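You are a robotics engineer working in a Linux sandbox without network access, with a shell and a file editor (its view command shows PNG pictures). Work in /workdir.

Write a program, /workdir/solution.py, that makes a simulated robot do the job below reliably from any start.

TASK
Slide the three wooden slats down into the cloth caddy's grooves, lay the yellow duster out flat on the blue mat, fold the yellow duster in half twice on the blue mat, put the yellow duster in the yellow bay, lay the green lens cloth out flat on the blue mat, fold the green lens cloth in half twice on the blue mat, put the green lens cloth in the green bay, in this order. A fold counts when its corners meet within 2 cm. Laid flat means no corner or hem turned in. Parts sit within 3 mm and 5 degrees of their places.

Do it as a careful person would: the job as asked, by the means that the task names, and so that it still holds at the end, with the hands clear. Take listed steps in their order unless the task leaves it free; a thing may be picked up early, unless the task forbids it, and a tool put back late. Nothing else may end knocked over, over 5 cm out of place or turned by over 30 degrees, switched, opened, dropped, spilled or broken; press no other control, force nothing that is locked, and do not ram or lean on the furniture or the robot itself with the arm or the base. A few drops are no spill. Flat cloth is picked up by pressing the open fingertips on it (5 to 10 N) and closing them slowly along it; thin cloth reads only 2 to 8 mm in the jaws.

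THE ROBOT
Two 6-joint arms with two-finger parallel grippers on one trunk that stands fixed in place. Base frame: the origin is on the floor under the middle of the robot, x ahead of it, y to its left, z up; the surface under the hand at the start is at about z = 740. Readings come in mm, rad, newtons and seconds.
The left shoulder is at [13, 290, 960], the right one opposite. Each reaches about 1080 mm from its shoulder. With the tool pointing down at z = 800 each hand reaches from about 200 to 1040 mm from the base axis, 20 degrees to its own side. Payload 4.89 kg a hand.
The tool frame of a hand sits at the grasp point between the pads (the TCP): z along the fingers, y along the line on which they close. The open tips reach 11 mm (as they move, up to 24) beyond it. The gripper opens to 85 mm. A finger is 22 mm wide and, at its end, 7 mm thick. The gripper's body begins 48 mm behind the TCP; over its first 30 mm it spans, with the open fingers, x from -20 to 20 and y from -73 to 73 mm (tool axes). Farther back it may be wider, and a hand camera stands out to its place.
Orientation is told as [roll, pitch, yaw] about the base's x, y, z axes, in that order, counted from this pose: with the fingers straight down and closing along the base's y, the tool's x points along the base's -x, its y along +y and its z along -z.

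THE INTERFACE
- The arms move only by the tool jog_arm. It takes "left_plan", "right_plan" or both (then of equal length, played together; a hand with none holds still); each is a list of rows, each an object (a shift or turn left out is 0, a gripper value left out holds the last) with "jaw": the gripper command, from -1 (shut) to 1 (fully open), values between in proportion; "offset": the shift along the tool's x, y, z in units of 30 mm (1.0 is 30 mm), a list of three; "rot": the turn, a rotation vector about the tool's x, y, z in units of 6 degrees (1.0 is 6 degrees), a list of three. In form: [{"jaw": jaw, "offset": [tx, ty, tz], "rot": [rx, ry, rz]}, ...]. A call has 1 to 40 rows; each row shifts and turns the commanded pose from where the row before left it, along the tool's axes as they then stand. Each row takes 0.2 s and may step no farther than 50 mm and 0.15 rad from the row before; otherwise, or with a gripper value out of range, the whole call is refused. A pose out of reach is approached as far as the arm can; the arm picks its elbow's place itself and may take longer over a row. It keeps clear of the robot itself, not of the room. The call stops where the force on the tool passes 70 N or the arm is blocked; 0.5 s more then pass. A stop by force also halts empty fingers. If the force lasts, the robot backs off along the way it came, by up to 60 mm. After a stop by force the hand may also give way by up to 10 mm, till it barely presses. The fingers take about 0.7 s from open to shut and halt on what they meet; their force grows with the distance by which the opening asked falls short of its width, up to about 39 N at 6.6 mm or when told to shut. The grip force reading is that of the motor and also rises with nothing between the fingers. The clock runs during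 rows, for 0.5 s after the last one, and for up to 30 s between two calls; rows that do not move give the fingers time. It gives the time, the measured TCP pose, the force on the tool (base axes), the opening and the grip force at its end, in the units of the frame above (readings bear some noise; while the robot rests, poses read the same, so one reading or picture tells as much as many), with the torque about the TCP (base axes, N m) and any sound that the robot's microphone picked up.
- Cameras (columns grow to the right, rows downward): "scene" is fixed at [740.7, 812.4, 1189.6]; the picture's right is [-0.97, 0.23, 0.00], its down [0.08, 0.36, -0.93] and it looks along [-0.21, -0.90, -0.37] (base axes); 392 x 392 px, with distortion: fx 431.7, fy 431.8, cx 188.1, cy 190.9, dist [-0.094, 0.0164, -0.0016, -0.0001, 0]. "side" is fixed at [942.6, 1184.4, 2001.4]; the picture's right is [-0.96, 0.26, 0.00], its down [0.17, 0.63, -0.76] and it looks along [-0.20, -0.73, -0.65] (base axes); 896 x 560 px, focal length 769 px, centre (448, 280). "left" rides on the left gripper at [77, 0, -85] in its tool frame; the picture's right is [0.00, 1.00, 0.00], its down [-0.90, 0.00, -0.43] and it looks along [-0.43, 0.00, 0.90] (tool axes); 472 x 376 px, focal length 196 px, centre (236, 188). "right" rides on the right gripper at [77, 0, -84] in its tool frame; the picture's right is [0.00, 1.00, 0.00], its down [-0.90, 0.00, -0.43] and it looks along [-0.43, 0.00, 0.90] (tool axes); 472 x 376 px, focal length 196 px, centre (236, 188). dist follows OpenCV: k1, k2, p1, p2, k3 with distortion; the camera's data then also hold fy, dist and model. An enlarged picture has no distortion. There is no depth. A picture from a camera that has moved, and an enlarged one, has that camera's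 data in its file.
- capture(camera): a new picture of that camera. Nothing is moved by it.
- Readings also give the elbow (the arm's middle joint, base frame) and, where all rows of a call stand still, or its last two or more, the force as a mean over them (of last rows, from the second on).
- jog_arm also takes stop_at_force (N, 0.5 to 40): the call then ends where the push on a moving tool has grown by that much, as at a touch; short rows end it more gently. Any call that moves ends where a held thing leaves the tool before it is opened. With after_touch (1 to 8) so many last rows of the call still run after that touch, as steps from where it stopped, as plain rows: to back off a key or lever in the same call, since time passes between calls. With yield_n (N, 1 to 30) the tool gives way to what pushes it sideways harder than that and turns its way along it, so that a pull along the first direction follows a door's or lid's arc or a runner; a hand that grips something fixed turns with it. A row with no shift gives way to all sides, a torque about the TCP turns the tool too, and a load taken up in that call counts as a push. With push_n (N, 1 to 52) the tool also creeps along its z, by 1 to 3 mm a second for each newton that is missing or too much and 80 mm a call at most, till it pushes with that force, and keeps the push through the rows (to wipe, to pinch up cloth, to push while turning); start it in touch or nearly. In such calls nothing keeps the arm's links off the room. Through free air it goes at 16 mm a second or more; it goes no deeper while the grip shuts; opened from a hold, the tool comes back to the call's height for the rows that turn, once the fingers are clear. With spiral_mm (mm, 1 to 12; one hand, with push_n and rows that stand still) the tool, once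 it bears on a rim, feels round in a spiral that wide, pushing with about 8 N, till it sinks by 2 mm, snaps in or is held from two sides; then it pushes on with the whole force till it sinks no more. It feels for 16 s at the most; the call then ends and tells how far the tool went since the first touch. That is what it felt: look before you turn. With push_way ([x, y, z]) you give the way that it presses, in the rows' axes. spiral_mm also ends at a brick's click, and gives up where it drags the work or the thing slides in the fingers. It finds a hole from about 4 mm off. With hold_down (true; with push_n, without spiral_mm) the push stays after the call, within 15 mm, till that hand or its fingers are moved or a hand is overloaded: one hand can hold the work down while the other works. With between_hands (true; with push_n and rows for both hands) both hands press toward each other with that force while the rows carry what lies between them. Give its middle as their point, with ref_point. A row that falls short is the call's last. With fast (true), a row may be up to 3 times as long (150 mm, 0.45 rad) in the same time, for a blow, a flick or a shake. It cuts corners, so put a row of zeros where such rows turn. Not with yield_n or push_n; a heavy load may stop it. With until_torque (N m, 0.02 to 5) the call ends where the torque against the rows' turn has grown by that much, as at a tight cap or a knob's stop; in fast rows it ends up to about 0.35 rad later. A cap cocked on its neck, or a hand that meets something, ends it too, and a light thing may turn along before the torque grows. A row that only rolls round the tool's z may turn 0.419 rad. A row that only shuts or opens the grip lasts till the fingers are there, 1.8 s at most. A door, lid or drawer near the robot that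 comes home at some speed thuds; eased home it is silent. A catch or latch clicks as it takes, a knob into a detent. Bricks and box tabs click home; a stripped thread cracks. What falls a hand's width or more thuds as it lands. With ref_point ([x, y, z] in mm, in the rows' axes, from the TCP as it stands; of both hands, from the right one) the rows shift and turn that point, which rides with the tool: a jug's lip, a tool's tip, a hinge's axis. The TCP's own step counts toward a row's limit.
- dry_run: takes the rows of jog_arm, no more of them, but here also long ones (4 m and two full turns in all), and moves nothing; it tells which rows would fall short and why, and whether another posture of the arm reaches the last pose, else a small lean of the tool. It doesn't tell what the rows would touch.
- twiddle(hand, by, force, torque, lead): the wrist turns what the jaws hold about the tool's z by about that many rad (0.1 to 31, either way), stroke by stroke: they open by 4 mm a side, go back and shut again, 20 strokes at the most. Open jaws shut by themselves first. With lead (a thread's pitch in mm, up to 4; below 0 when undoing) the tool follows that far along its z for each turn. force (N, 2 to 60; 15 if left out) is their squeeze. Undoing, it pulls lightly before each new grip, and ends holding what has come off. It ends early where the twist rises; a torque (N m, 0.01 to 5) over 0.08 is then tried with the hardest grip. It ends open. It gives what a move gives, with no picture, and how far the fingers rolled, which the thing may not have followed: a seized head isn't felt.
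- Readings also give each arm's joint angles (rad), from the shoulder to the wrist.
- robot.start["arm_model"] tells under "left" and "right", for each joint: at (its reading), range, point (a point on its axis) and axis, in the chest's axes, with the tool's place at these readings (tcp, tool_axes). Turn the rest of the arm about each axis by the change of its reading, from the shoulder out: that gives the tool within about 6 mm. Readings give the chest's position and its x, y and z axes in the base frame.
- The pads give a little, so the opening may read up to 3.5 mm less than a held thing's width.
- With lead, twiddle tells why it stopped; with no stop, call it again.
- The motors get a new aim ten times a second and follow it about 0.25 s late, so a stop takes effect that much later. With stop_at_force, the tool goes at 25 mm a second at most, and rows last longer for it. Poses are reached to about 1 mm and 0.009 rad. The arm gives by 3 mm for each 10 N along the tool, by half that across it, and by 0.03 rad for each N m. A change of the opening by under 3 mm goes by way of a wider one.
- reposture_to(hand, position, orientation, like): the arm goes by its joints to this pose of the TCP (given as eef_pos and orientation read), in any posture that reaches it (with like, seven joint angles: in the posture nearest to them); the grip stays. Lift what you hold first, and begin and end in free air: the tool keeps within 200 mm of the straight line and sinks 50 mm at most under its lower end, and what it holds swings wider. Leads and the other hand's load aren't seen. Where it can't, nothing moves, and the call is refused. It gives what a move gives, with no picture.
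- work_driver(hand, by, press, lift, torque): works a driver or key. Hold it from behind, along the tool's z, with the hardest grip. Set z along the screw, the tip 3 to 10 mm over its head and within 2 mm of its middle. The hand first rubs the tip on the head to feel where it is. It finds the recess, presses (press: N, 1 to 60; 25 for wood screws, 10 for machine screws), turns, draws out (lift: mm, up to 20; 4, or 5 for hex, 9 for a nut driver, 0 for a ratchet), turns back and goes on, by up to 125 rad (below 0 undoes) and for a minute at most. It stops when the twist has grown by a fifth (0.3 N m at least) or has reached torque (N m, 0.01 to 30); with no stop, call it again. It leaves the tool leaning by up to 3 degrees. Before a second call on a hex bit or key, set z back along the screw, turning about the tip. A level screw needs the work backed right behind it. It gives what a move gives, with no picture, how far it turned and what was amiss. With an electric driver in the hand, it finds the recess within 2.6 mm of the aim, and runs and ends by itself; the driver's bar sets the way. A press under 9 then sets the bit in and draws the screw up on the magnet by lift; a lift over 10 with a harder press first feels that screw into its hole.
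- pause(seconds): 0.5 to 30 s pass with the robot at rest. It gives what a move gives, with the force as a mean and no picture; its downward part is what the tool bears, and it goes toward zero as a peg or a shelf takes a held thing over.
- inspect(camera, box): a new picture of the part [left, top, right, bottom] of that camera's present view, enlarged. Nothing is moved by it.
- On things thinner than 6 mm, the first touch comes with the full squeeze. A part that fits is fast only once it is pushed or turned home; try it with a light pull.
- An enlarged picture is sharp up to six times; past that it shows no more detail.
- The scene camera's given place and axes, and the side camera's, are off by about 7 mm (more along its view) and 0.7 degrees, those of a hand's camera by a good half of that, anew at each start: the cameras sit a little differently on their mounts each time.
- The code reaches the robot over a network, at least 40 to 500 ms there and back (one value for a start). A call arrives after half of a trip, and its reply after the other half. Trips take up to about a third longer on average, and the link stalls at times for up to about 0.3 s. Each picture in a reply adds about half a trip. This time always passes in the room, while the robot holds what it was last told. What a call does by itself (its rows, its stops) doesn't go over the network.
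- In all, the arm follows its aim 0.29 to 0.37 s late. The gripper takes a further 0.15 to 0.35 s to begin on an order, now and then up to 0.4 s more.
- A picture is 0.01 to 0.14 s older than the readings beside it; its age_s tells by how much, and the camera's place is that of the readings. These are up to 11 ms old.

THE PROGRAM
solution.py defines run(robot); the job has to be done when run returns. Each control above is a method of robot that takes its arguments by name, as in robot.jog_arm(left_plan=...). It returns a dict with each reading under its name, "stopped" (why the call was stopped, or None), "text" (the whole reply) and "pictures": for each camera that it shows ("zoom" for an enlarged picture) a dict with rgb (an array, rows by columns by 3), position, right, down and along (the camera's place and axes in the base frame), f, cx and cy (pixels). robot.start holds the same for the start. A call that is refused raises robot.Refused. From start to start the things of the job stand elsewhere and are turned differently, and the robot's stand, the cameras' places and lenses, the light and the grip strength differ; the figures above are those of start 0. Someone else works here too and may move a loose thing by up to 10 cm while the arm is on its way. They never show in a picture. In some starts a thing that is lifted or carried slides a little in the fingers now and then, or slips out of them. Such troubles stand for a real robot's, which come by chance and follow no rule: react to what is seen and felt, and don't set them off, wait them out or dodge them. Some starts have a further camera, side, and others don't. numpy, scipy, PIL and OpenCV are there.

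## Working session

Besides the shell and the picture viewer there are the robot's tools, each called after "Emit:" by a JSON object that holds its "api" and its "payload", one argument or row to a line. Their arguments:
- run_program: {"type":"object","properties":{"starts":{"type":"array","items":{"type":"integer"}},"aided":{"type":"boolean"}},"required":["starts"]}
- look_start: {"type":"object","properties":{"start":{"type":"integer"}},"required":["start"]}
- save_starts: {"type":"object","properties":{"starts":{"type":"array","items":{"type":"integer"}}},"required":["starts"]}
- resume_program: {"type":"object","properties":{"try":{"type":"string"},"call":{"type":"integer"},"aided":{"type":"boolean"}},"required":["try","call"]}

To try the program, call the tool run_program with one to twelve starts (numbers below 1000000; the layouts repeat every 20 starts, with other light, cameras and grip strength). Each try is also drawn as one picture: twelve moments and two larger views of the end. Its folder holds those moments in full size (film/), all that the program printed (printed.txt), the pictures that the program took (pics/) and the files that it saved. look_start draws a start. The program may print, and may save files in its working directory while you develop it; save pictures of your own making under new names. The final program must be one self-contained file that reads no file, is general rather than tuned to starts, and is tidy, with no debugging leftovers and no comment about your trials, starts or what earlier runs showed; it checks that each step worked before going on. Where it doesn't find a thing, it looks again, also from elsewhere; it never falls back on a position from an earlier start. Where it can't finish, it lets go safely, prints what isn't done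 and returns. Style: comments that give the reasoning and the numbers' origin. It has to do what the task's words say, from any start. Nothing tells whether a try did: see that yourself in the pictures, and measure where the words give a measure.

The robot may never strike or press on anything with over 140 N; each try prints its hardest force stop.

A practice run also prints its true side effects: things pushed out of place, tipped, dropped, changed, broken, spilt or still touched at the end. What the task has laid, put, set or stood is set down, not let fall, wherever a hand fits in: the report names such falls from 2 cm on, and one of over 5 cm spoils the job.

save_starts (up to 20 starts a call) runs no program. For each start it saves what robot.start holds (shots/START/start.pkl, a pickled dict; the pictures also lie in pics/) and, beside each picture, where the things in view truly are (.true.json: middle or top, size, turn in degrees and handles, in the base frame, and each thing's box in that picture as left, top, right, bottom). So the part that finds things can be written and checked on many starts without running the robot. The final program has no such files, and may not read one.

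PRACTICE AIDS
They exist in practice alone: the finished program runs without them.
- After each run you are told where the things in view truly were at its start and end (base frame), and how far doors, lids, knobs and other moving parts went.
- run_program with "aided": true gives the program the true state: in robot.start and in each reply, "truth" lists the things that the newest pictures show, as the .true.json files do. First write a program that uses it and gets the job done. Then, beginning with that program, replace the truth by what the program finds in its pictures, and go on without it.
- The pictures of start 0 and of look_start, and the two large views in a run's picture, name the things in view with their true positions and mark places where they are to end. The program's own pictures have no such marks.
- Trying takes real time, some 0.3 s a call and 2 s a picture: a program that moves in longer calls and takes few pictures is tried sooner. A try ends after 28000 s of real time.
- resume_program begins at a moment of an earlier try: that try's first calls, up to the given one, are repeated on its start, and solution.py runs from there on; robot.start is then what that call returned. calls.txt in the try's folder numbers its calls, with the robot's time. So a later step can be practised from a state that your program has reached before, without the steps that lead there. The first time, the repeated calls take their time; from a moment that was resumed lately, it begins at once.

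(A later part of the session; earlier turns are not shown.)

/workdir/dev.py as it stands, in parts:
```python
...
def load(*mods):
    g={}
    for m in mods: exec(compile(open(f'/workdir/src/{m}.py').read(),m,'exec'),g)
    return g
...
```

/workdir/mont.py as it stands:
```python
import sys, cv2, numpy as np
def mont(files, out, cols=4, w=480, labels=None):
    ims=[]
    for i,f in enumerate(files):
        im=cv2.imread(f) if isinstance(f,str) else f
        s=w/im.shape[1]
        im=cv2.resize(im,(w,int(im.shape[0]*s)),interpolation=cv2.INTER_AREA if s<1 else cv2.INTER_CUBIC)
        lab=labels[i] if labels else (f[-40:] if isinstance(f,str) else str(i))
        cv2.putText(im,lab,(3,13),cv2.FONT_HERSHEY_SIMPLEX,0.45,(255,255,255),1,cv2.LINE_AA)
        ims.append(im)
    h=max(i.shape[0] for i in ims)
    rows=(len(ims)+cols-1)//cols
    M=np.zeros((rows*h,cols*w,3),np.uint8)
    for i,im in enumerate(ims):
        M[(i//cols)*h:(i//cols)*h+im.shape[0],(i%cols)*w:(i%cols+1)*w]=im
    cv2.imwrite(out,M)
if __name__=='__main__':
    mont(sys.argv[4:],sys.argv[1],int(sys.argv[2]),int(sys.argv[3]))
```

View /workdir/v/m.png

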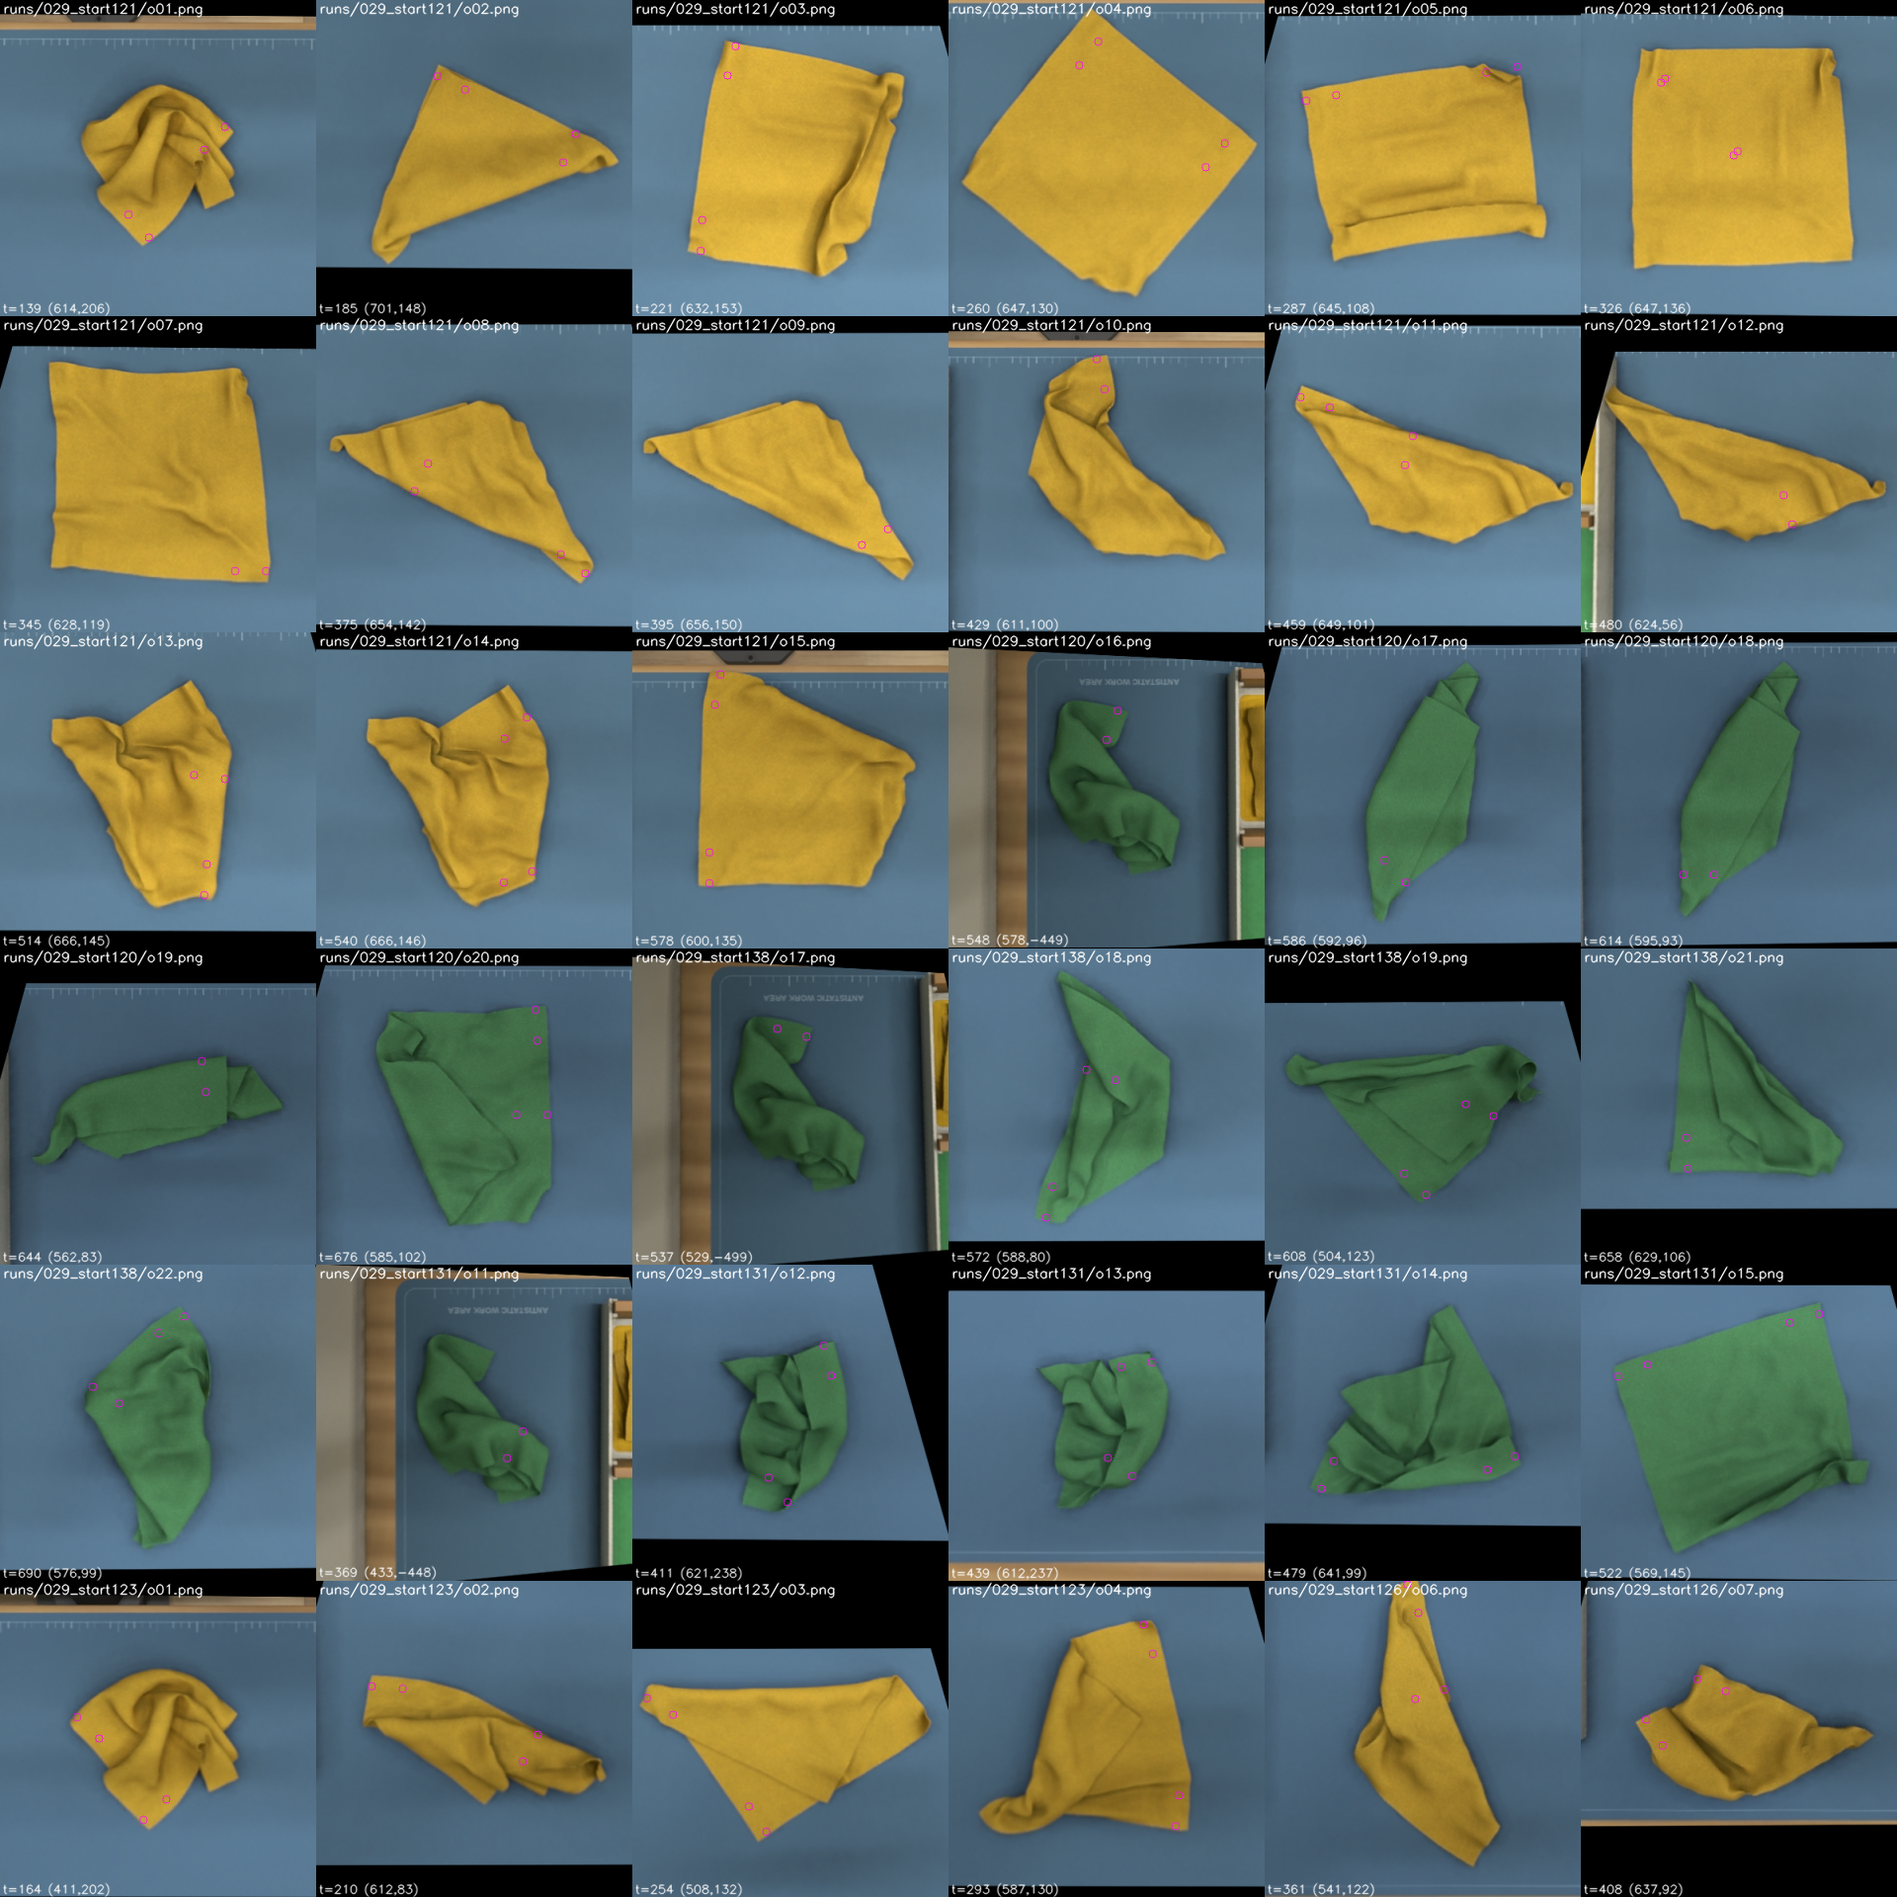

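```bash
cd /workdir; ls runs/029_start131/pics | head -8; ls runs/029_start131/pics | wc -l; python3 - <<'EOF'
import json,glob
fs=sorted(glob.glob('runs/029_start131/pics/*.true.json'))
print(len(fs))
last=None
for f in fs:
    for t in json.load(open(f))['things']:
        if 'duster' in t['name']:
            s=json.dumps({k:v for k,v in t.items() if k not in('name','box')})
            if s!=last: print(f.split('/')[-1],s[:420])
            last=s
EOF
```

```text
000_left.json
000_left.png
000_right.json
000_right.png
000_scene.json
000_scene.png
000_side.json
000_side.png
184
0
```

```bash
cd /workdir; python3 - <<'EOF'
import json,glob
for f in sorted(glob.glob('shots/0/pics/*.true.json'))[:2]:
    d=json.load(open(f)); print(list(d))
    for t in d['things']:
        if 'duster' in t['name'] or 'lens' in t['name']: print(t)
EOF
grep -n 'TRUE' runs/029_start1{20,25,31,38}/log.txt | grep -A4 -B1 'XXXX' ; python3 mont.py v/m.png 4 400 runs/029_start120/o10.png runs/029_start120/o12.png runs/029_start125/o07.png runs/029_start125/o09.png runs/029_start131/o04.png runs/029_start131/o06.png runs/029_start138/o11.png runs/029_start138/o13.png
```

```text
['time_s', 'things']
{'name': 'yellow duster', 'centre': [554.0, 263.0, 754.0], 'corners': [[476.0, 272.0, 752.0], [537.0, 140.0, 741.0], [674.0, 238.0, 741.0], [606.0, 349.0, 752.0]], 'top_z': 798.0, 'box': [257, 95, 367, 193]}
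{'name': 'green lens cloth', 'centre': [592.0, -436.0, 756.0], 'corners': [[479.0, -420.0, 741.0], [484.0, -501.0, 761.0], [686.0, -417.0, 741.0], [672.0, -368.0, 749.0]], 'top_z': 796.0, 'box': [0, 162, 26, 197]}
['time_s', 'things']
{'name': 'yellow duster', 'centre': [554.0, 263.0, 754.0], 'corners': [[476.0, 272.0, 752.0], [537.0, 140.0, 741.0], [674.0, 238.0, 741.0], [606.0, 349.0, 752.0]], 'top_z': 798.0, 'box': [432, 147, 472, 215]}
{'name': 'green lens cloth', 'centre': [592.0, -436.0, 756.0], 'corners': [[479.0, -420.0, 741.0], [484.0, -501.0, 761.0], [686.0, -417.0, 741.0], [672.0, -368.0, 749.0]], 'top_z': 796.0, 'box': [147, 134, 219, 219]}
```

View /workdir/v/m.png

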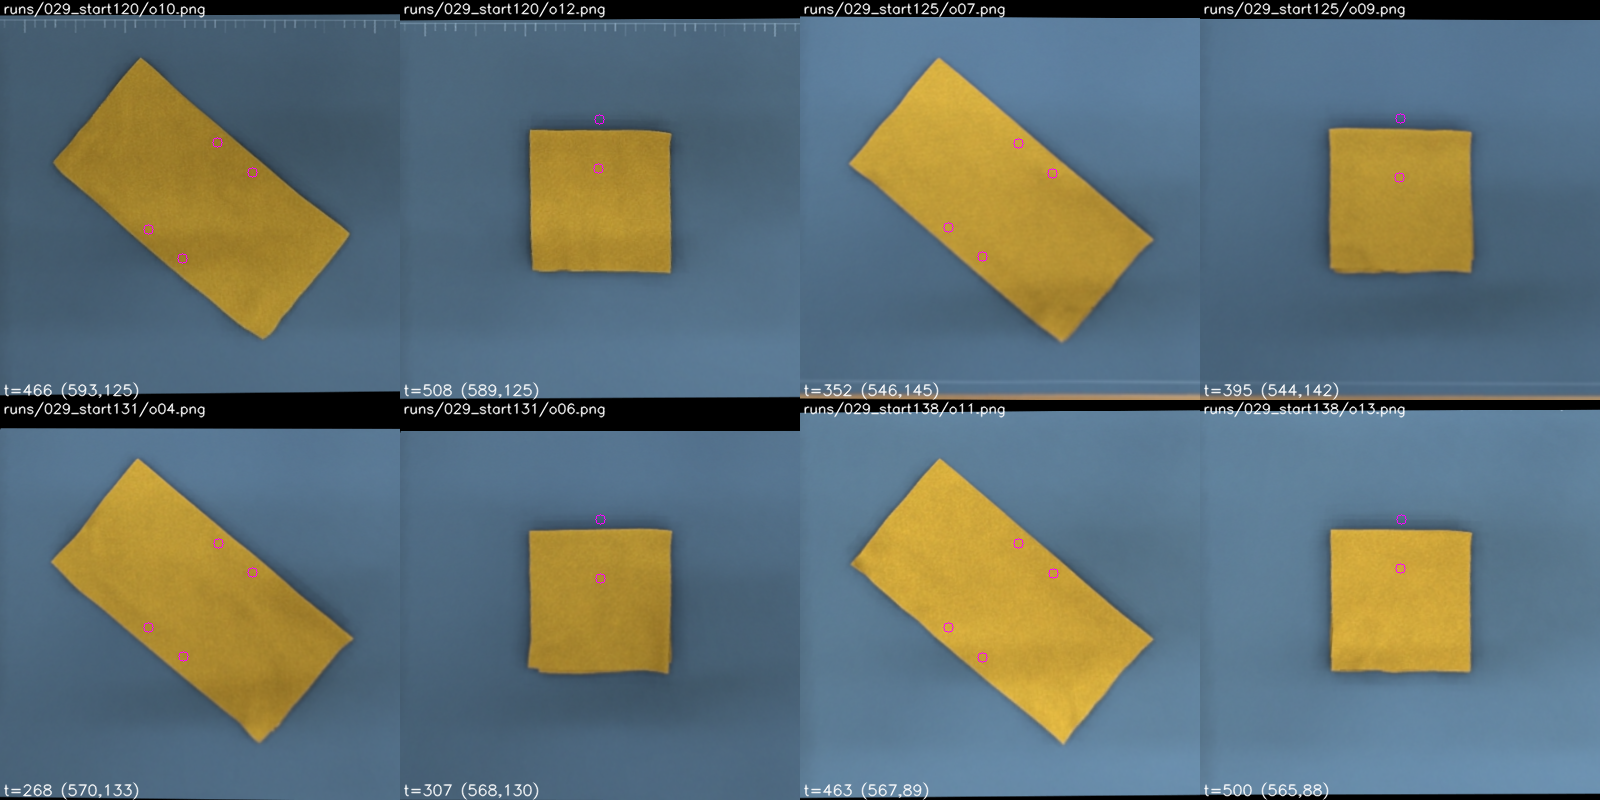

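```bash
cd /workdir; wc -l src/*.py; cat mk.sh; cat src/k_fold.py
```

```text
   220 src/a_base.py
   169 src/b_vision.py
   116 src/c_things.py
   169 src/d_arms.py
    97 src/e_site.py
     1 src/exp15.py
    28 src/exp16.py
     6 src/exp17.py
   196 src/f_slat_sight.py
   353 src/g_slat_work.py
   152 src/h_outline.py
   201 src/i_hold.py
   280 src/j_cloth.py
   272 src/k_fold.py
    91 src/z_trace.py
  2351 total
#!/bin/bash
# ./mk.sh expN : dev build; ./mk.sh final : stripped build
cd /workdir/src
if [ "$1" = final ]; then cat [a-k]_*.py | grep -v '#dev$' > ../solution.py
else cat [a-k]_*.py z_trace.py $1.py > ../solution.py; fi
cd ..; python3 -m py_compile solution.py && python3 lint.py


# ---------------------------------------------------------------- folding and putting away

FOLD_GAP = 38.0                     # a ridge that is high enough for two layers
CREASE_PITCH = 0.5                  # tips the held crease forward, so that it lies down when let go
# Fingertips on two loose layers tend to take the upper one alone. So the first fold leaves the lower
# hem sticking out by less than half of the 20 mm allowed, for a finger's corner to stand on.
LEDGE = 9.0
MEET = 18.0                         # of the 20 mm within which corners must meet; the rest is the look's error


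def is_folded(quad, folds):
    """Whether an outline is that of a cloth folded so often, with its corners together. Corners that
    miss each other across a fold add half of that to the width; along a fold they add all of it."""
    short, long = sorted((quad.sides[0::2], quad.sides[1::2]), key=np.mean)
    across = np.abs(2 * short - CLOTH_SIDE).max()
    along = max(long.max() - CLOTH_SIDE, 0.0) if folds == 1 else np.abs(2 * long - CLOTH_SIDE).max()
    note("folded", folds, quad.sides, quad.corner_gaps, quad.hem_gaps, round(quad.excess), round(quad.skew), "miss", round(math.hypot(across, along)))  #dev
    return (math.hypot(across, along) < MEET and long.min() > CLOTH_SIDE / folds - 16
            and quad.corner_gaps.max() < 11 and quad.hem_gaps.max() < 11 and quad.excess < 7)


class ClothWork(Flattening):
    """The whole job for one cloth."""

    fold_misses = 0

    def crease_nips(self, outline, quad, k, open_end):
        """The two ends of the line that halves hems k and k + 2. `open_end` is the inset and lean at
        the end where two hems lie loose on each other, if there is one."""
        closing, nips = quad.along[k], []
        for hem in (k, k + 2):
            middle, inward = quad.hem_middle(hem), quad.inward[hem]
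            near = outline.rim[np.argsort(np.linalg.norm(outline.rim - middle, axis=1))[:25]]
            inset, lean = open_end if open_end and inward @ self.ahead > 0 else (SIDE_INSET, None)
            nips.append(Nip(middle + (np.median((near - middle) @ inward) + inset) * inward + FOLD_GAP / 2 * closing,
                            closing, inward, FOLD_GAP, FIRM_N if open_end else PINCH_N, lean))
        return nips

    def fold_plans(self, outline, quad, open_end):
        """The first fold is laid down turned by some 40 degrees, so that the second one too runs
        from one hand to the other."""
        if open_end:
            hems, angles = [int(np.argmax(quad.sides[:2]))], (0.0, -0.4, 0.4, -0.8, 0.8)
        else:
            hems, angles = sorted((0, 1), key=lambda k: -abs(quad.along[k, 0])), (-0.7, -0.45, 0.7, 0.0)
        for k in hems:
            half = (quad.sides[k] + quad.sides[k + 2]) / 4
            drop = half - FOLD_GAP / 2
            for nips, hold in itertools.islice(self.holds_for(self.crease_nips(outline, quad, k, open_end)), 5):
                for angle, forward in itertools.product(angles, (-1, 1)):
                    ahead = forward * way(angle)
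                    down = slope(hold.but(angle=angle), self.spot + ahead * (half / 2 - 8), ahead, drop, CREASE_PITCH)
                    path = [hold.at_height(drop + 30)] + down
                    if self.has_room(down[1], hold.span / 2 + SIDE_INSET) and self.possible(between([hold] + path, 2)):
                        yield nips, hold, path, ahead, forward * way(hold.angle)

    def lower_layer_came(self, hand, inset):
        """Lifts a little and looks under the ridge: the mat must show where the hems were."""
        nip = self.nips[hand]
        edge = nip.xy - inset * nip.inward
        self.go([self.hold.at_height(50)], speed=80)
        points = np.array([[at(edge + depth * nip.inward + aside * nip.closing, CLOTH_Z) for aside in np.linspace(-8, 8, 9)]
                           for depth in np.linspace(3, 9, 5)])
        view = self.arms.look(hand, fingers=True)
        share = np.mean(view.classes_at(points) == self.colour)
        keepview(view, points.reshape(-1, 3), "%.2f o%.1f" % (share, self.arms.opening(hand)))  #dev
        note("lying", round(share, 2))  #dev
        return abs(wrap(self.hold.twist[hand])) > math.pi / 2 or share < 0.6

    def fold(self, outline, quad, open_end=None):
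        """Pinches the cloth along the line of the fold and lifts it: the halves hang down face to face with
        their corners together, and are laid down as one. No hem is gripped, so none gets turned in.
        Tells whether it was laid down; the half that leads ends underneath."""
        plan = next(self.fold_plans(outline, quad, open_end), None)
        if plan is None:
            note("NO FOLD PLAN")  #dev
            return False
        nips, hold, path, ahead, lower = plan
        if not open_end:
            hold = hold.but(middle=hold.middle - at(lower * LEDGE / 2, 0))
        note("fold", open_end, hold.angle, hold.twist, hold.lean, path[-1].angle, ahead)  #dev
        if not self.take(outline, nips, hold, path):
            return False
        if open_end and not self.lower_layer_came(max(nips, key=lambda h: nips[h].inward @ self.ahead), open_end[0]):
            self.smooth_out()
            return False
        self.go(path[:2], speed=110)
        self.go(path[2:], speed=100)
        note("LOST") if not self.holding() else None  #dev
        self.near, self.ahead = self.spot, ahead
        self.arms.jaws(dict.fromkeys(nips, 14.0))
        self.go([self.hold.at_height(20), self.hold.at_height(60).but(pitch=0.0)], speed=70)
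        return True

    def open_out(self, outline, quad):
        """Undoes a poor fold: a light pinch well inside the loose corners takes the top layer alone."""
        k = quad.hem_toward(-self.ahead)
        nips = [Nip(tip + 25 * along + 58 * quad.inward[k], quad.inward[k], force=5.0) for tip, along in quad.ends(k)]
        note("OPEN OUT")  #dev
        self.hang_and_lay(outline, [(nips, CLOTH_SIDE - 40), (nips[:1], 1.3 * CLOTH_SIDE)])

    def fold_twice(self, outline, quad):
        """Folds the flat cloth. Returns the look at the packet, or None if it must be laid out again."""
        if not self.fold(outline, quad):
            self.fold_misses += 1
            if self.fold_misses % 3 == 0:
                self.turn_over(*self.look(), False)
            return None
        outline, quad = self.look()
        # Leaning, a fingertip stands on the ledge with its corner; flat, it must be well inside.
        for open_end in ((HALF_FINGER + 3, 0.3), (22.0, None), (HALF_FINGER + 2, 0.3)):
            if not is_folded(quad, 1):
                break
            laid = self.fold(outline, quad, open_end)
            outline, quad = self.look()
            if laid:
                if is_folded(quad, 2):
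                    return outline, quad
                break
        self.open_out(outline, quad)
        return None

    def stow_plans(self, quad, inset):
        """By the middle of the last crease, which holds all layers together: the outer finger comes along
        the mat and shoves the edge up against the inner one. Then over the bay toward one of the
        caddy's long walls, which are lower than the slats."""
        caddy = self.site.caddy
        bay = caddy.bay(self.colour)
        k = quad.hem_toward(self.ahead)
        nip = Nip(quad.hem_middle(k) + inset * quad.inward[k], quad.inward[k], gap=inset + 8, force=FIRM_N)
        length = (quad.sides[k - 1] + quad.sides[k - 3]) / 2
        drop = length - inset + 8
        # Forth and height: the hem touches down half a length before the bay's middle, and trails.
        stages = ((-45, drop + 75), (-50, drop + 20), (-length / 2, drop + 8), (35 - length / 2, drop - 20), (length / 2 - inset, 10))
        for nips, hold in sorted(self.holds_for([nip]), key=lambda pair: (max(map(abs, pair[1].lean.values())) > 0.2, "left" in pair[0])):
            for lean, ahead, turns in itertools.product((0.0, 0.1, -0.1), (caddy.across, -caddy.across), (0, 1, -1)):
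                angle = hold.angle + wrap(heading(-ahead) - hold.angle) + 2 * math.pi * turns
                turned = hold.but(angle=angle, lean=dict.fromkeys(nips, lean))
                path = [hold.at_height(drop + 80)] + [turned.but(middle=at(bay + ahead * forth, FLOOR_Z + height)) for forth, height in stages]
                path[-1] = path[-1].but(pitch=-0.18)
                if self.possible(between([hold] + path, 3), gap=18):
                    # The pitch makes up for the packet's thickness under the inner finger.
                    yield nips, hold.but(pitch=-0.12), path, ahead, drop

    def bay_points(self, half, cell):
        caddy = self.site.caddy
        steps = np.arange(-half, half + 1, cell)
        xy = caddy.bay(self.colour) + steps[:, None, None] * caddy.along + steps[None, :, None] * caddy.across
        return np.dstack([xy, np.full(xy.shape[:2], FLOOR_Z)])

    def carry_to_bay(self, outline, quad):
        """Tells whether the packet was let go in its bay."""
        caddy, inset = self.site.caddy, STOW_INSET[0]
        self.site.see_caddy((caddy.bay(self.colour) - caddy.middle) @ caddy.along, 300, (self.colour,))
        plan = next(self.stow_plans(quad, inset), None)
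        if plan is None:
            raise Trouble("no hand reaches both it and its bay")
        nips, hold, path, ahead, drop = plan
        hand, = nips
        note("stow", inset, hold.angle, hold.twist, hold.lean, path[-1].angle, path[-1].lean)  #dev
        if not self.take(outline, nips, hold, path):
            return False
        shot(self.arms, hand, "grip", (150, 150, 322, 290))  #dev
        self.go(path[:2], speed=130)
        spy(self.arms, "scene", path[1].middle - UP * 70, 130, "carry")  #dev
        # Liner and cloth have one colour; any other below the hand means that the caddy was moved.
        label = self.arms.look(hand).classes_at(self.bay_points(60, 10))
        over_bay = np.mean(np.isin(label, (self.colour, UNSEEN, OTHER))) > 0.8
        note("over bay", np.bincount(label.ravel(), minlength=7), self.arms.opening(hand))  #dev
        if over_bay:
            self.go(path[2:], speed=80)
        else:
            ahead = self.ahead
            self.go(path[:1] + slope(hold, hold.middle[:2], ahead, drop), speed=100)
        held = self.holding()
        self.arms.jaws({hand: 18.0})
        # Going on a little, the inner finger lays the edge flat that was shoved up.
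        self.go([self.hold.but(middle=self.hold.middle + at(ahead * forth, up))
                 for forth, up in ((6, 4), (inset - 12, 18), (inset - 12, 70))], speed=60)
        self.near = self.near if held else None
        return over_bay and held

    def lies_in_bay(self):
        """Nothing of it may show over the walls or the slats, and it must be about as even as a packet is."""
        caddy = self.site.caddy
        bay = caddy.bay(self.colour)
        view = self.arms.look_at(at(bay, FLOOR_Z), 330, ("right",))
        grid = Grid.around(bay, 130, 1.0)
        points = grid.points(RIM_Z)
        off_middle = np.abs((points[..., :2] - bay) @ np.array([caddy.along, caddy.across]).T).max(axis=-1)
        beyond = opened((view.classes_at(points) == self.colour) & (off_middle > BAY / 2 + 3), 3).sum()
        rumpled = np.mean(shading(view, grid, FLOOR_Z + 8, off_middle < 62)[off_middle < 58] > 2.0)
        keepview(view, np.zeros((0, 3)), "%d %.3f" % (beyond, rumpled), "bay")  #dev
        note("IN BAY", beyond, round(rumpled, 3), true_cloth(self.colour))  #dev
        return beyond < 150 and rumpled < 0.15

    def fetch_from_bay(self):
        """Takes a cloth that came undone in its bay back to the work place."""
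        caddy = self.site.caddy
        for aside in (0, 25, -25):
            nip = Nip(caddy.bay(self.colour) + aside * caddy.along + 22 * caddy.across, caddy.across, gap=44.0, force=FIRM_N)
            plans = ((nips, hold, self.lay_path(nips, hold, CLOTH_SIDE, False)) for nips, hold in self.holds_for([nip]))
            nips, hold, plan = next((plan for plan in plans if plan[2] is not None), (None,) * 3)
            note("FETCH", plan is not None)  #dev
            if plan is not None:
                self.hover(nips, hold.at_height(CADDY_FLOOR + 12), plan[0])
                got = self.pinch()
                if got:
                    self.go(plan[0], speed=130)
                self.let_go()
                if got:
                    self.near = self.spot
                    return
        self.near = None

    def stow(self, outline, quad):
        """Tells whether the packet lies in its bay, folded as it was."""
        for _ in range(3):
            if self.carry_to_bay(outline, quad):
                if self.lies_in_bay():
                    return True
                break
            if self.near is None:
                break
            outline, quad = self.look()
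            if not is_folded(quad, 2):
                self.open_out(outline, quad)
                return False
        else:
            return False
        self.fetch_from_bay()
        return False

    def run(self):
        """Whatever goes wrong on the way, the cloth is laid out again and the steps are taken in order."""
        for tries_left in (2, 1, 0):
            try:
                while True:
                    packet = self.fold_twice(*self.lay_flat())
                    if packet and self.stow(*packet):
                        return
            except Trouble as trouble:  #dev
                note("TROUBLE", trouble)  #dev
                if not tries_left:  #dev
                    raise  #dev
                self.arms.clear_hands()  #dev
                self.near = None  #dev
            except Trouble:
                if not tries_left:
                    raise
                self.arms.clear_hands()
                self.near = None


def run(robot):
    arms = Arms(robot)
    site = Site(arms)
    steps = [("the slats", SlatWork(site)), ("the yellow duster", ClothWork(site, YELLOW)),
             ("the green lens cloth", ClothWork(site, GREEN))]
    try:
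        site.locate()
        while steps:
            steps[0][1].run()
            print("Done:", steps.pop(0)[0])
    except Trouble as trouble:
        print(f"Not done: {', '.join(name for name, _ in steps)} ({trouble})")
    try:
        arms.clear_hands()
    except Trouble as trouble:
        print(f"The hands aren't back in their places ({trouble})")
```

```bash
cd /workdir; cat src/j_cloth.py
```

```text
# ---------------------------------------------------------------- laying a cloth out

CLOTH_SIDE = 273.0                  # both cloths, as measured on them
SIDE_INSET = HALF_FINGER + 2        # a finger's middle from a hem that it runs along
SHARP = 6.5                         # blur leaves a flat corner up to 5 mm short of where its hems meet
MOST_LOOKS = 50                     # a cloth is given up after so many looks, each followed by a move


def slope(hold, end, ahead, drop, pitch=0.0):
    """Holds that lay down `drop` mm of hanging cloth behind the hands, which come to rest at `end`.
    The hem is already moving when it meets the mat, so that it trails; the way is longer than the
    cloth, so that the mat draws it out."""
    def above(back, height):
        return hold.but(middle=at(end - back * ahead, TABLE_Z + height))
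    last = above(0, 6).but(pitch=pitch * float(np.sign(ahead @ way(hold.angle))))
    return [above(drop + 60, drop + 30), above(drop + 45, drop + 5), above(drop - 10, drop - 32), last]


def corner_nips(tip, along, inward):
    """At a corner, for holding the hem that leaves it `along`: closing along that hem, or square to it."""
    deep = PINCH_GAP + HEM_STRIP
    return [Nip(tip + deep * along + SIDE_INSET * inward, along, inward), Nip(tip + SIDE_INSET * along + deep * inward, inward)]


def hem_nip(outline, index):
    middle, along, _ = outline.line(index, 1, -12, 12)
    return Nip(middle + (PINCH_GAP + HEM_STRIP) * left_of(along), left_of(along))


class Flattening(ClothHands):
    def __init__(self, site, colour):
        super().__init__(site)
        self.colour = colour
        self.looks = 0
        self.misses = []            # where pinches have failed since the cloth was last moved
        self.near = self.spot = self.free = None
        self.ahead = np.array([-1.0, 0.0])      # the way in which the cloth was last laid down

    def search(self):
        """Finds the cloth roughly, anywhere on the mat, and the place to work on it: one with room
        for it turned any way, as near as may be to where both hands reach best."""
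        grid, site = WHOLE_TABLE, self.site
        points = grid.points(TABLE_Z)
        for height in (1120.0, 1200.0):
            mask = (grid.classes(site.survey(height), TABLE_Z + 8) == self.colour) & (site.mat.room(points) > -40)
            parts = grid.blobs(opened(mask & (site.caddy.distance(points) > 0), 5), 3000)
            self.free = site.free_map(self.colour)
            score = np.minimum(self.free, 215) - 0.25 * np.linalg.norm(points[..., :2] - (570, 60), axis=-1)
            self.spot = grid.xy(np.unravel_index(np.argmax(score), grid.shape))
            note("spot", self.spot, grid.value(self.free, self.spot))  #dev
            if parts:
                self.near = grid.box(parts[0])[0]
                return
        raise Trouble("it isn't in sight on the mat")

    def look(self):
        self.looks += 1
        if self.looks > MOST_LOOKS:
            raise Trouble("it doesn't get any better")
        for height in (420, 420, 500, 420, 500):
            if self.near is None:
                self.search()
            view = self.arms.look_at(at(self.near, TABLE_Z), height)
            outline = find_outline(view, self.colour, self.near, self.site.mat, self.site.caddy)
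            self.near = None if outline is None else outline.middle
            if outline is not None and outline.whole:
                keep(outline, colour=self.colour)  #dev
                return outline, Quad(outline)
        raise Trouble("it isn't wholly in sight")

    def reach(self, outline, nips, hold, path=()):
        """Brings the hands over the nips. Tells whether the cloth is still where it was seen:
        if it has been moved, the mat shows through inside its outline."""
        keep(outline, [p for n in nips.values() for p in n.fingertips()])  #dev
        self.hover(nips, hold, path)
        points = outline.grid.points(CLOTH_Z)[::3, ::3]
        inside = outline.depth[::3, ::3] > 7
        bare = np.zeros(inside.shape, bool)
        for hand in nips:
            view = self.arms.look(hand, fingers=True)
            rgb, seen = view.sample(view.project(points))
            bare |= inside & seen & (colour_classes(rgb) == MAT) & (rgb.max(axis=-1) > 55)
        note("bare", opened(bare, 2).sum() * 9) if opened(bare, 2).any() else None  #dev
        return opened(bare, 2).sum() * (3 * outline.grid.cell) ** 2 < 400

    def take(self, outline, nips, hold, path):
        """Pinches the cloth up. After a miss it is left smooth."""
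        if not self.reach(outline, nips, hold, path):
            return False
        if self.pinch():
            self.misses = []
            return True
        self.misses += [nip.xy for h, nip in nips.items() if self.arms.opening(h) <= WELL_HELD]
        self.smooth_out()
        return False

    def risk(self, outline, nip):
        """A fingertip that lands on a fold creases it for good, or keeps the other tip off the cloth."""
        inner, outer = nip.fingertips()
        off_cloth = outline.grid.value(outline.depth, inner) < 6
        rough = max(outline.unevenness(inner, 13), outline.unevenness((inner + outer) / 2, 13))
        return 16 * min(rough, 8) + 200 * off_cloth + 70 * sum(norm(nip.xy - miss) < 15 for miss in self.misses)

    def choices(self, outline, most_hands):
        """Where to take the cloth next, the most promising first, with the length that will hang.
        Under a held stretch of hem the cloth hangs flat, so a corner and the farthest bit of hem
        that can be followed from it bring out the whole edge below that corner. The scores only
        rank: a whole hem, a part of one, a single corner, any point of the rim."""
        found, side = [], CLOTH_SIDE

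        def offer(score, nips, drop):
            if len(nips) <= most_hands and (len(nips) == 1 or norm(nips[0].xy - nips[1].xy) > 55):
                found.append((score - sum(self.risk(outline, nip) for nip in nips), nips, drop))

        def nips_at(corner, sense):
            return enumerate(corner_nips(corner.tip, corner.edges[sense], corner.edges[-sense]))

        for corner, sense in itertools.product(outline.corners, (1, -1)):
            run = outline.smooth_run(corner, sense, side + 20)
            for style, first in nips_at(corner, sense):
                for second in outline.corners:
                    # Two corners less than a side apart along the rim may be the ends of one hem.
                    length = STEP * ((second.index - corner.index) % len(outline.rim))
                    if sense == 1 and 0.55 * side < length < side + 15:
                        score = 400 if length > 0.85 * side and run > length - 20 else 310
                        for other_style, nip in nips_at(second, -1):
                            offer(score - 70 * (corner.doubt + second.doubt) - 25 * (style + other_style), [first, nip], side - 25)
                for length in np.arange(min(run, side) - 16, 75, -15):
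                    nip = hem_nip(outline, corner.index + sense * int(length / STEP))
                    offer(40 + min(length, 140) + 0.1 * length - 70 * corner.doubt, [first, nip], math.hypot(side, side - length) - 30)
                offer(-10 - 70 * corner.doubt, [first], 1.41 * side - 35)
        # Hung up by any other point, the cloth ends in a corner.
        for index in range(0, len(outline.rim), 12):
            nip = hem_nip(outline, index)
            offer(-150 + 0.3 * norm(nip.xy - outline.middle), [nip], 1.2 * side)
        found.sort(key=lambda choice: -choice[0])
        return [(nips, drop) for _, nips, drop in found]

    def has_room(self, hold, half_width):
        """The hem below this hold finds free mat."""
        ends = hold.middle[:2] + np.outer((-1, 0, 1), left_of(way(hold.angle)) * half_width)
        free = WHOLE_TABLE.value(self.free, ends)
        return self.site.caddy.distance(ends).min() > 10 and free.min() > -50 and free[1] > -30

    def lay_path(self, nips, hold, drop, face_down):
        """Up till the cloth hangs free, round to the work place and down. Returns the holds and the way."""
        two = len(nips) == 2
        # Each hand turns so that its bit of edge runs toward the other hand.
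        square = hold.but(twist={h: t - wrap(heading(nips[h].inward) - hold.angle, math.pi) for h, t in hold.twist.items()},
                          lean=hold.lean if two else dict.fromkeys(nips, 0.0))
        forward = np.sign(sum(nip.inward for nip in nips.values()) @ way(hold.angle)) * (1 if face_down else -1)
        angles = (0.0, 0.35, -0.35, 0.7, -0.7) if two else hold.angle + np.radians([0, 45, -45, 90, -90, 135, -135, 180])
        for lean, angle in itertools.product((0.0, 0.15, 0.3), angles):
            ahead = forward * way(angle)
            down = slope(square.but(angle=angle, pitch=-lean * math.cos(angle)), self.spot + ahead * (drop / 2 - 10), ahead, drop)
            up = hold.but(middle=at(hold.middle[:2] + 0.3 * (down[0].middle - hold.middle)[:2] * two, down[0].middle[2]))
            if self.has_room(down[1], CLOTH_SIDE / 2 if two else 60) and self.possible(between([hold, up] + down, 2)):
                return [up] + down, ahead
        return None

    def hang_and_lay(self, outline, choices, face_down=False):
        """Lays the cloth down anew by the first of these grips that the arms allow, or else by the
        best that they allow at all. Tells whether it was laid as asked."""
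        plans = ((nips, hold, self.lay_path(nips, hold, drop, face_down)) for wanted, drop in choices[:40]
                 for nips, hold in itertools.islice(self.holds_for(wanted), 5))
        plan = next((plan for plan in plans if plan[2] is not None), None)
        if plan is None:
            note("NO PLAN")  #dev
            if any(len(nips) == 2 for nips, _ in choices[:40]):
                self.hang_and_lay(outline, self.choices(outline, 1))
                return False
            raise Trouble("it lies out of reach")
        nips, hold, (path, ahead) = plan
        note("lay", face_down, hold.angle, hold.twist, hold.lean, path[2].angle, path[2].pitch)  #dev
        if not self.take(outline, nips, hold, path):
            return False
        self.go(path[:2], speed=200)
        if len(nips) == 2 and self.holding() and not face_down:
            self.stretch(CLOTH_SIDE + 10)
            path = [step.but(span=self.hold.span) for step in path]
        self.go(path[2:], speed=130)
        self.near, self.ahead, held = self.spot, ahead, self.holding()
        note("LOST") if not held else None  #dev
        if face_down or not held:
            self.let_go()
        else:
            self.smooth_out(spread=10 * (len(nips) == 2))
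        return held

    def turn_over(self, outline, quad, worst_leads):
        """Cloth keeps a crease, and a hem that is creased downward goes under again whenever it is laid
        the same way up. Laid face down it opens. As a rule the worst hem trails, to be taken next."""
        faults = quad.hem_gaps + quad.corner_gaps + np.roll(quad.corner_gaps, -1)
        faults += [3 * max(outline.unevenness(quad.hem_middle(k) + 25 * quad.inward[k], 25), 1) for k in range(4)]
        choices = [([Nip(tip + 35 * along + 60 * quad.inward[k], quad.inward[k]) for tip, along in quad.ends(k)], CLOTH_SIDE - 60)
                   for k in (np.argsort(-faults) + (0 if worst_leads else 2)) % 4]
        return self.hang_and_lay(outline, choices, face_down=True)

    def lay_by_last_hem(self, outline, quad):
        """Takes the hem that trailed. A corner that stands up is met from inside, which tips it outward."""
        k = quad.hem_toward(-self.ahead)
        gaps = quad.corner_gaps[[k, (k + 1) % 4]]
        if abs(quad.sides[k] - CLOTH_SIDE) > 15 or gaps.max() > 45:
            return self.hang_and_lay(outline, self.choices(outline, 2))
        ends = [corner_nips(tip, along, quad.inward[k]) for tip, along in quad.ends(k)]
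        for nips, gap, (_, along) in zip(ends, gaps, quad.ends(k)):
            for nip in nips:
                nip.swoop = unit(along + quad.inward[k]) * HOVER * (gap > SHARP)
        return self.hang_and_lay(outline, [(list(pair), CLOTH_SIDE - 25) for pair in zip(*ends)])

    def draw_taut(self, outline, quad, k):
        """A fingertip on each corner of hem k draws a wrinkle or a dent out of it. False if out of reach."""
        nips = [Nip(tip + 22 * along + 14 * quad.inward[k], quad.inward[k], gap=0.0) for tip, along in quad.ends(k)]
        nips, hold = next(self.holds_for(nips), (None, None))
        note("draw taut", k)  #dev
        if hold is not None and self.reach(outline, nips, hold):
            self.press(SMOOTH_N)
            self.draw_apart(max(CLOTH_SIDE - quad.sides[k], 0) + 12)
            self.withdraw()
        return hold is not None

    def brush_corner(self, outline, quad, k):
        """One hand holds the cloth down while a fingertip of the other strokes out over corner k. A flap
        that lies on top ends twice as far in as its fold. False if out of reach."""
        arms, inward = self.arms, unit(quad.middle - quad.corners[k])
        stroke = 2 * quad.corner_gaps[k] + 30
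        brush, weight = (Nip(quad.corners[k] + depth * inward, left_of(inward), gap=0.0) for depth in (stroke, stroke + 130))
        nips, hold = next(self.holds_for([brush, weight]), (None, None))
        hand = next((h for h in nips or () if nips[h] is brush), None)
        end = hand and hold.pose(hand).moved(at(-(stroke + 5) * inward, 0))
        note("brush", k, hand)  #dev
        if end is None or not arms.can(hand, end) or self.site.caddy.distance(end.p) < 25:
            return False
        if self.reach(outline, nips, hold):
            self.press(2)
            arms.play({other(hand): [arms.aim[other(hand)]] * 3}, push_n=FIRM_N, hold_down=True)
            arms.move({hand: end.at_height(arms.aim[hand].p[2])}, speed=40, push_n=1.5)
            self.withdraw()
        return True

    def lay_flat(self):
        """Works on the cloth till it shows four full sides and four sharp corners. Returns that look."""
        last, pulls, brushed, stalls, best, corner_turns = None, 0, [], 0, 0.0, 0
        for look in itertools.count():
            outline, quad = self.look()
            share = outline.area / CLOTH_SIDE ** 2
            slack = np.maximum(CLOTH_SIDE - 3 - quad.sides, quad.hem_gaps)
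            note("outline", last, round(share, 3), quad.sides, quad.corner_gaps, quad.hem_gaps, round(quad.excess), round(quad.skew))  #dev
            spread = share > 0.72 and quad.skew < 14 and quad.excess < 15
            square = spread and share > 0.9 and quad.sides.min() > CLOTH_SIDE - 24
            # A tip that merely curls up is a few mm shorter still; it passes if nothing gets it down.
            blunt = [k for k in np.argsort(-quad.corner_gaps) if quad.corner_gaps[k] > SHARP + (1.5 if look < 12 else 4)]
            if square and not blunt and slack.max() < 7 and self.site.mat.room(quad.corners).min() > 0:
                note("FLAT")  #dev
                return outline, quad
            stalls, best = (0, share) if share > best + 0.03 else (stalls + 1, best)
            if square and not blunt and slack.max() >= 7 and pulls < 2 and self.draw_taut(outline, quad, int(np.argmax(slack))):
                pulls += 1
                continue
            if (square and 0 < len(blunt) < 3 and quad.corner_gaps.max() < 30
                    and all(norm(quad.corners[blunt[0]] - done) > 50 for done in brushed)
                    and self.brush_corner(outline, quad, blunt[0])):
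                brushed.append(quad.corners[blunt[0]])
                continue
            pulls, brushed = 0, []
            if last == "face down":
                last = "face up" if self.lay_by_last_hem(outline, quad) else None
            elif spread and (share > 0.85 or stalls):
                # A crumpled corner stays so as long as it is the one that gets pinched.
                only_corners = square and quad.hem_gaps.max() < 12
                corner_turns += only_corners
                last = "face down" if self.turn_over(outline, quad, only_corners and corner_turns % 2 == 0) else None
            else:
                # A fold that both hands keep taking along comes undone when it hangs from one point.
                most_hands = 1 if stalls > 1 else 2
                last = "face up" if self.hang_and_lay(outline, self.choices(outline, most_hands)) else None
                if most_hands == 1:
                    stalls, best = 0, 0.0
```

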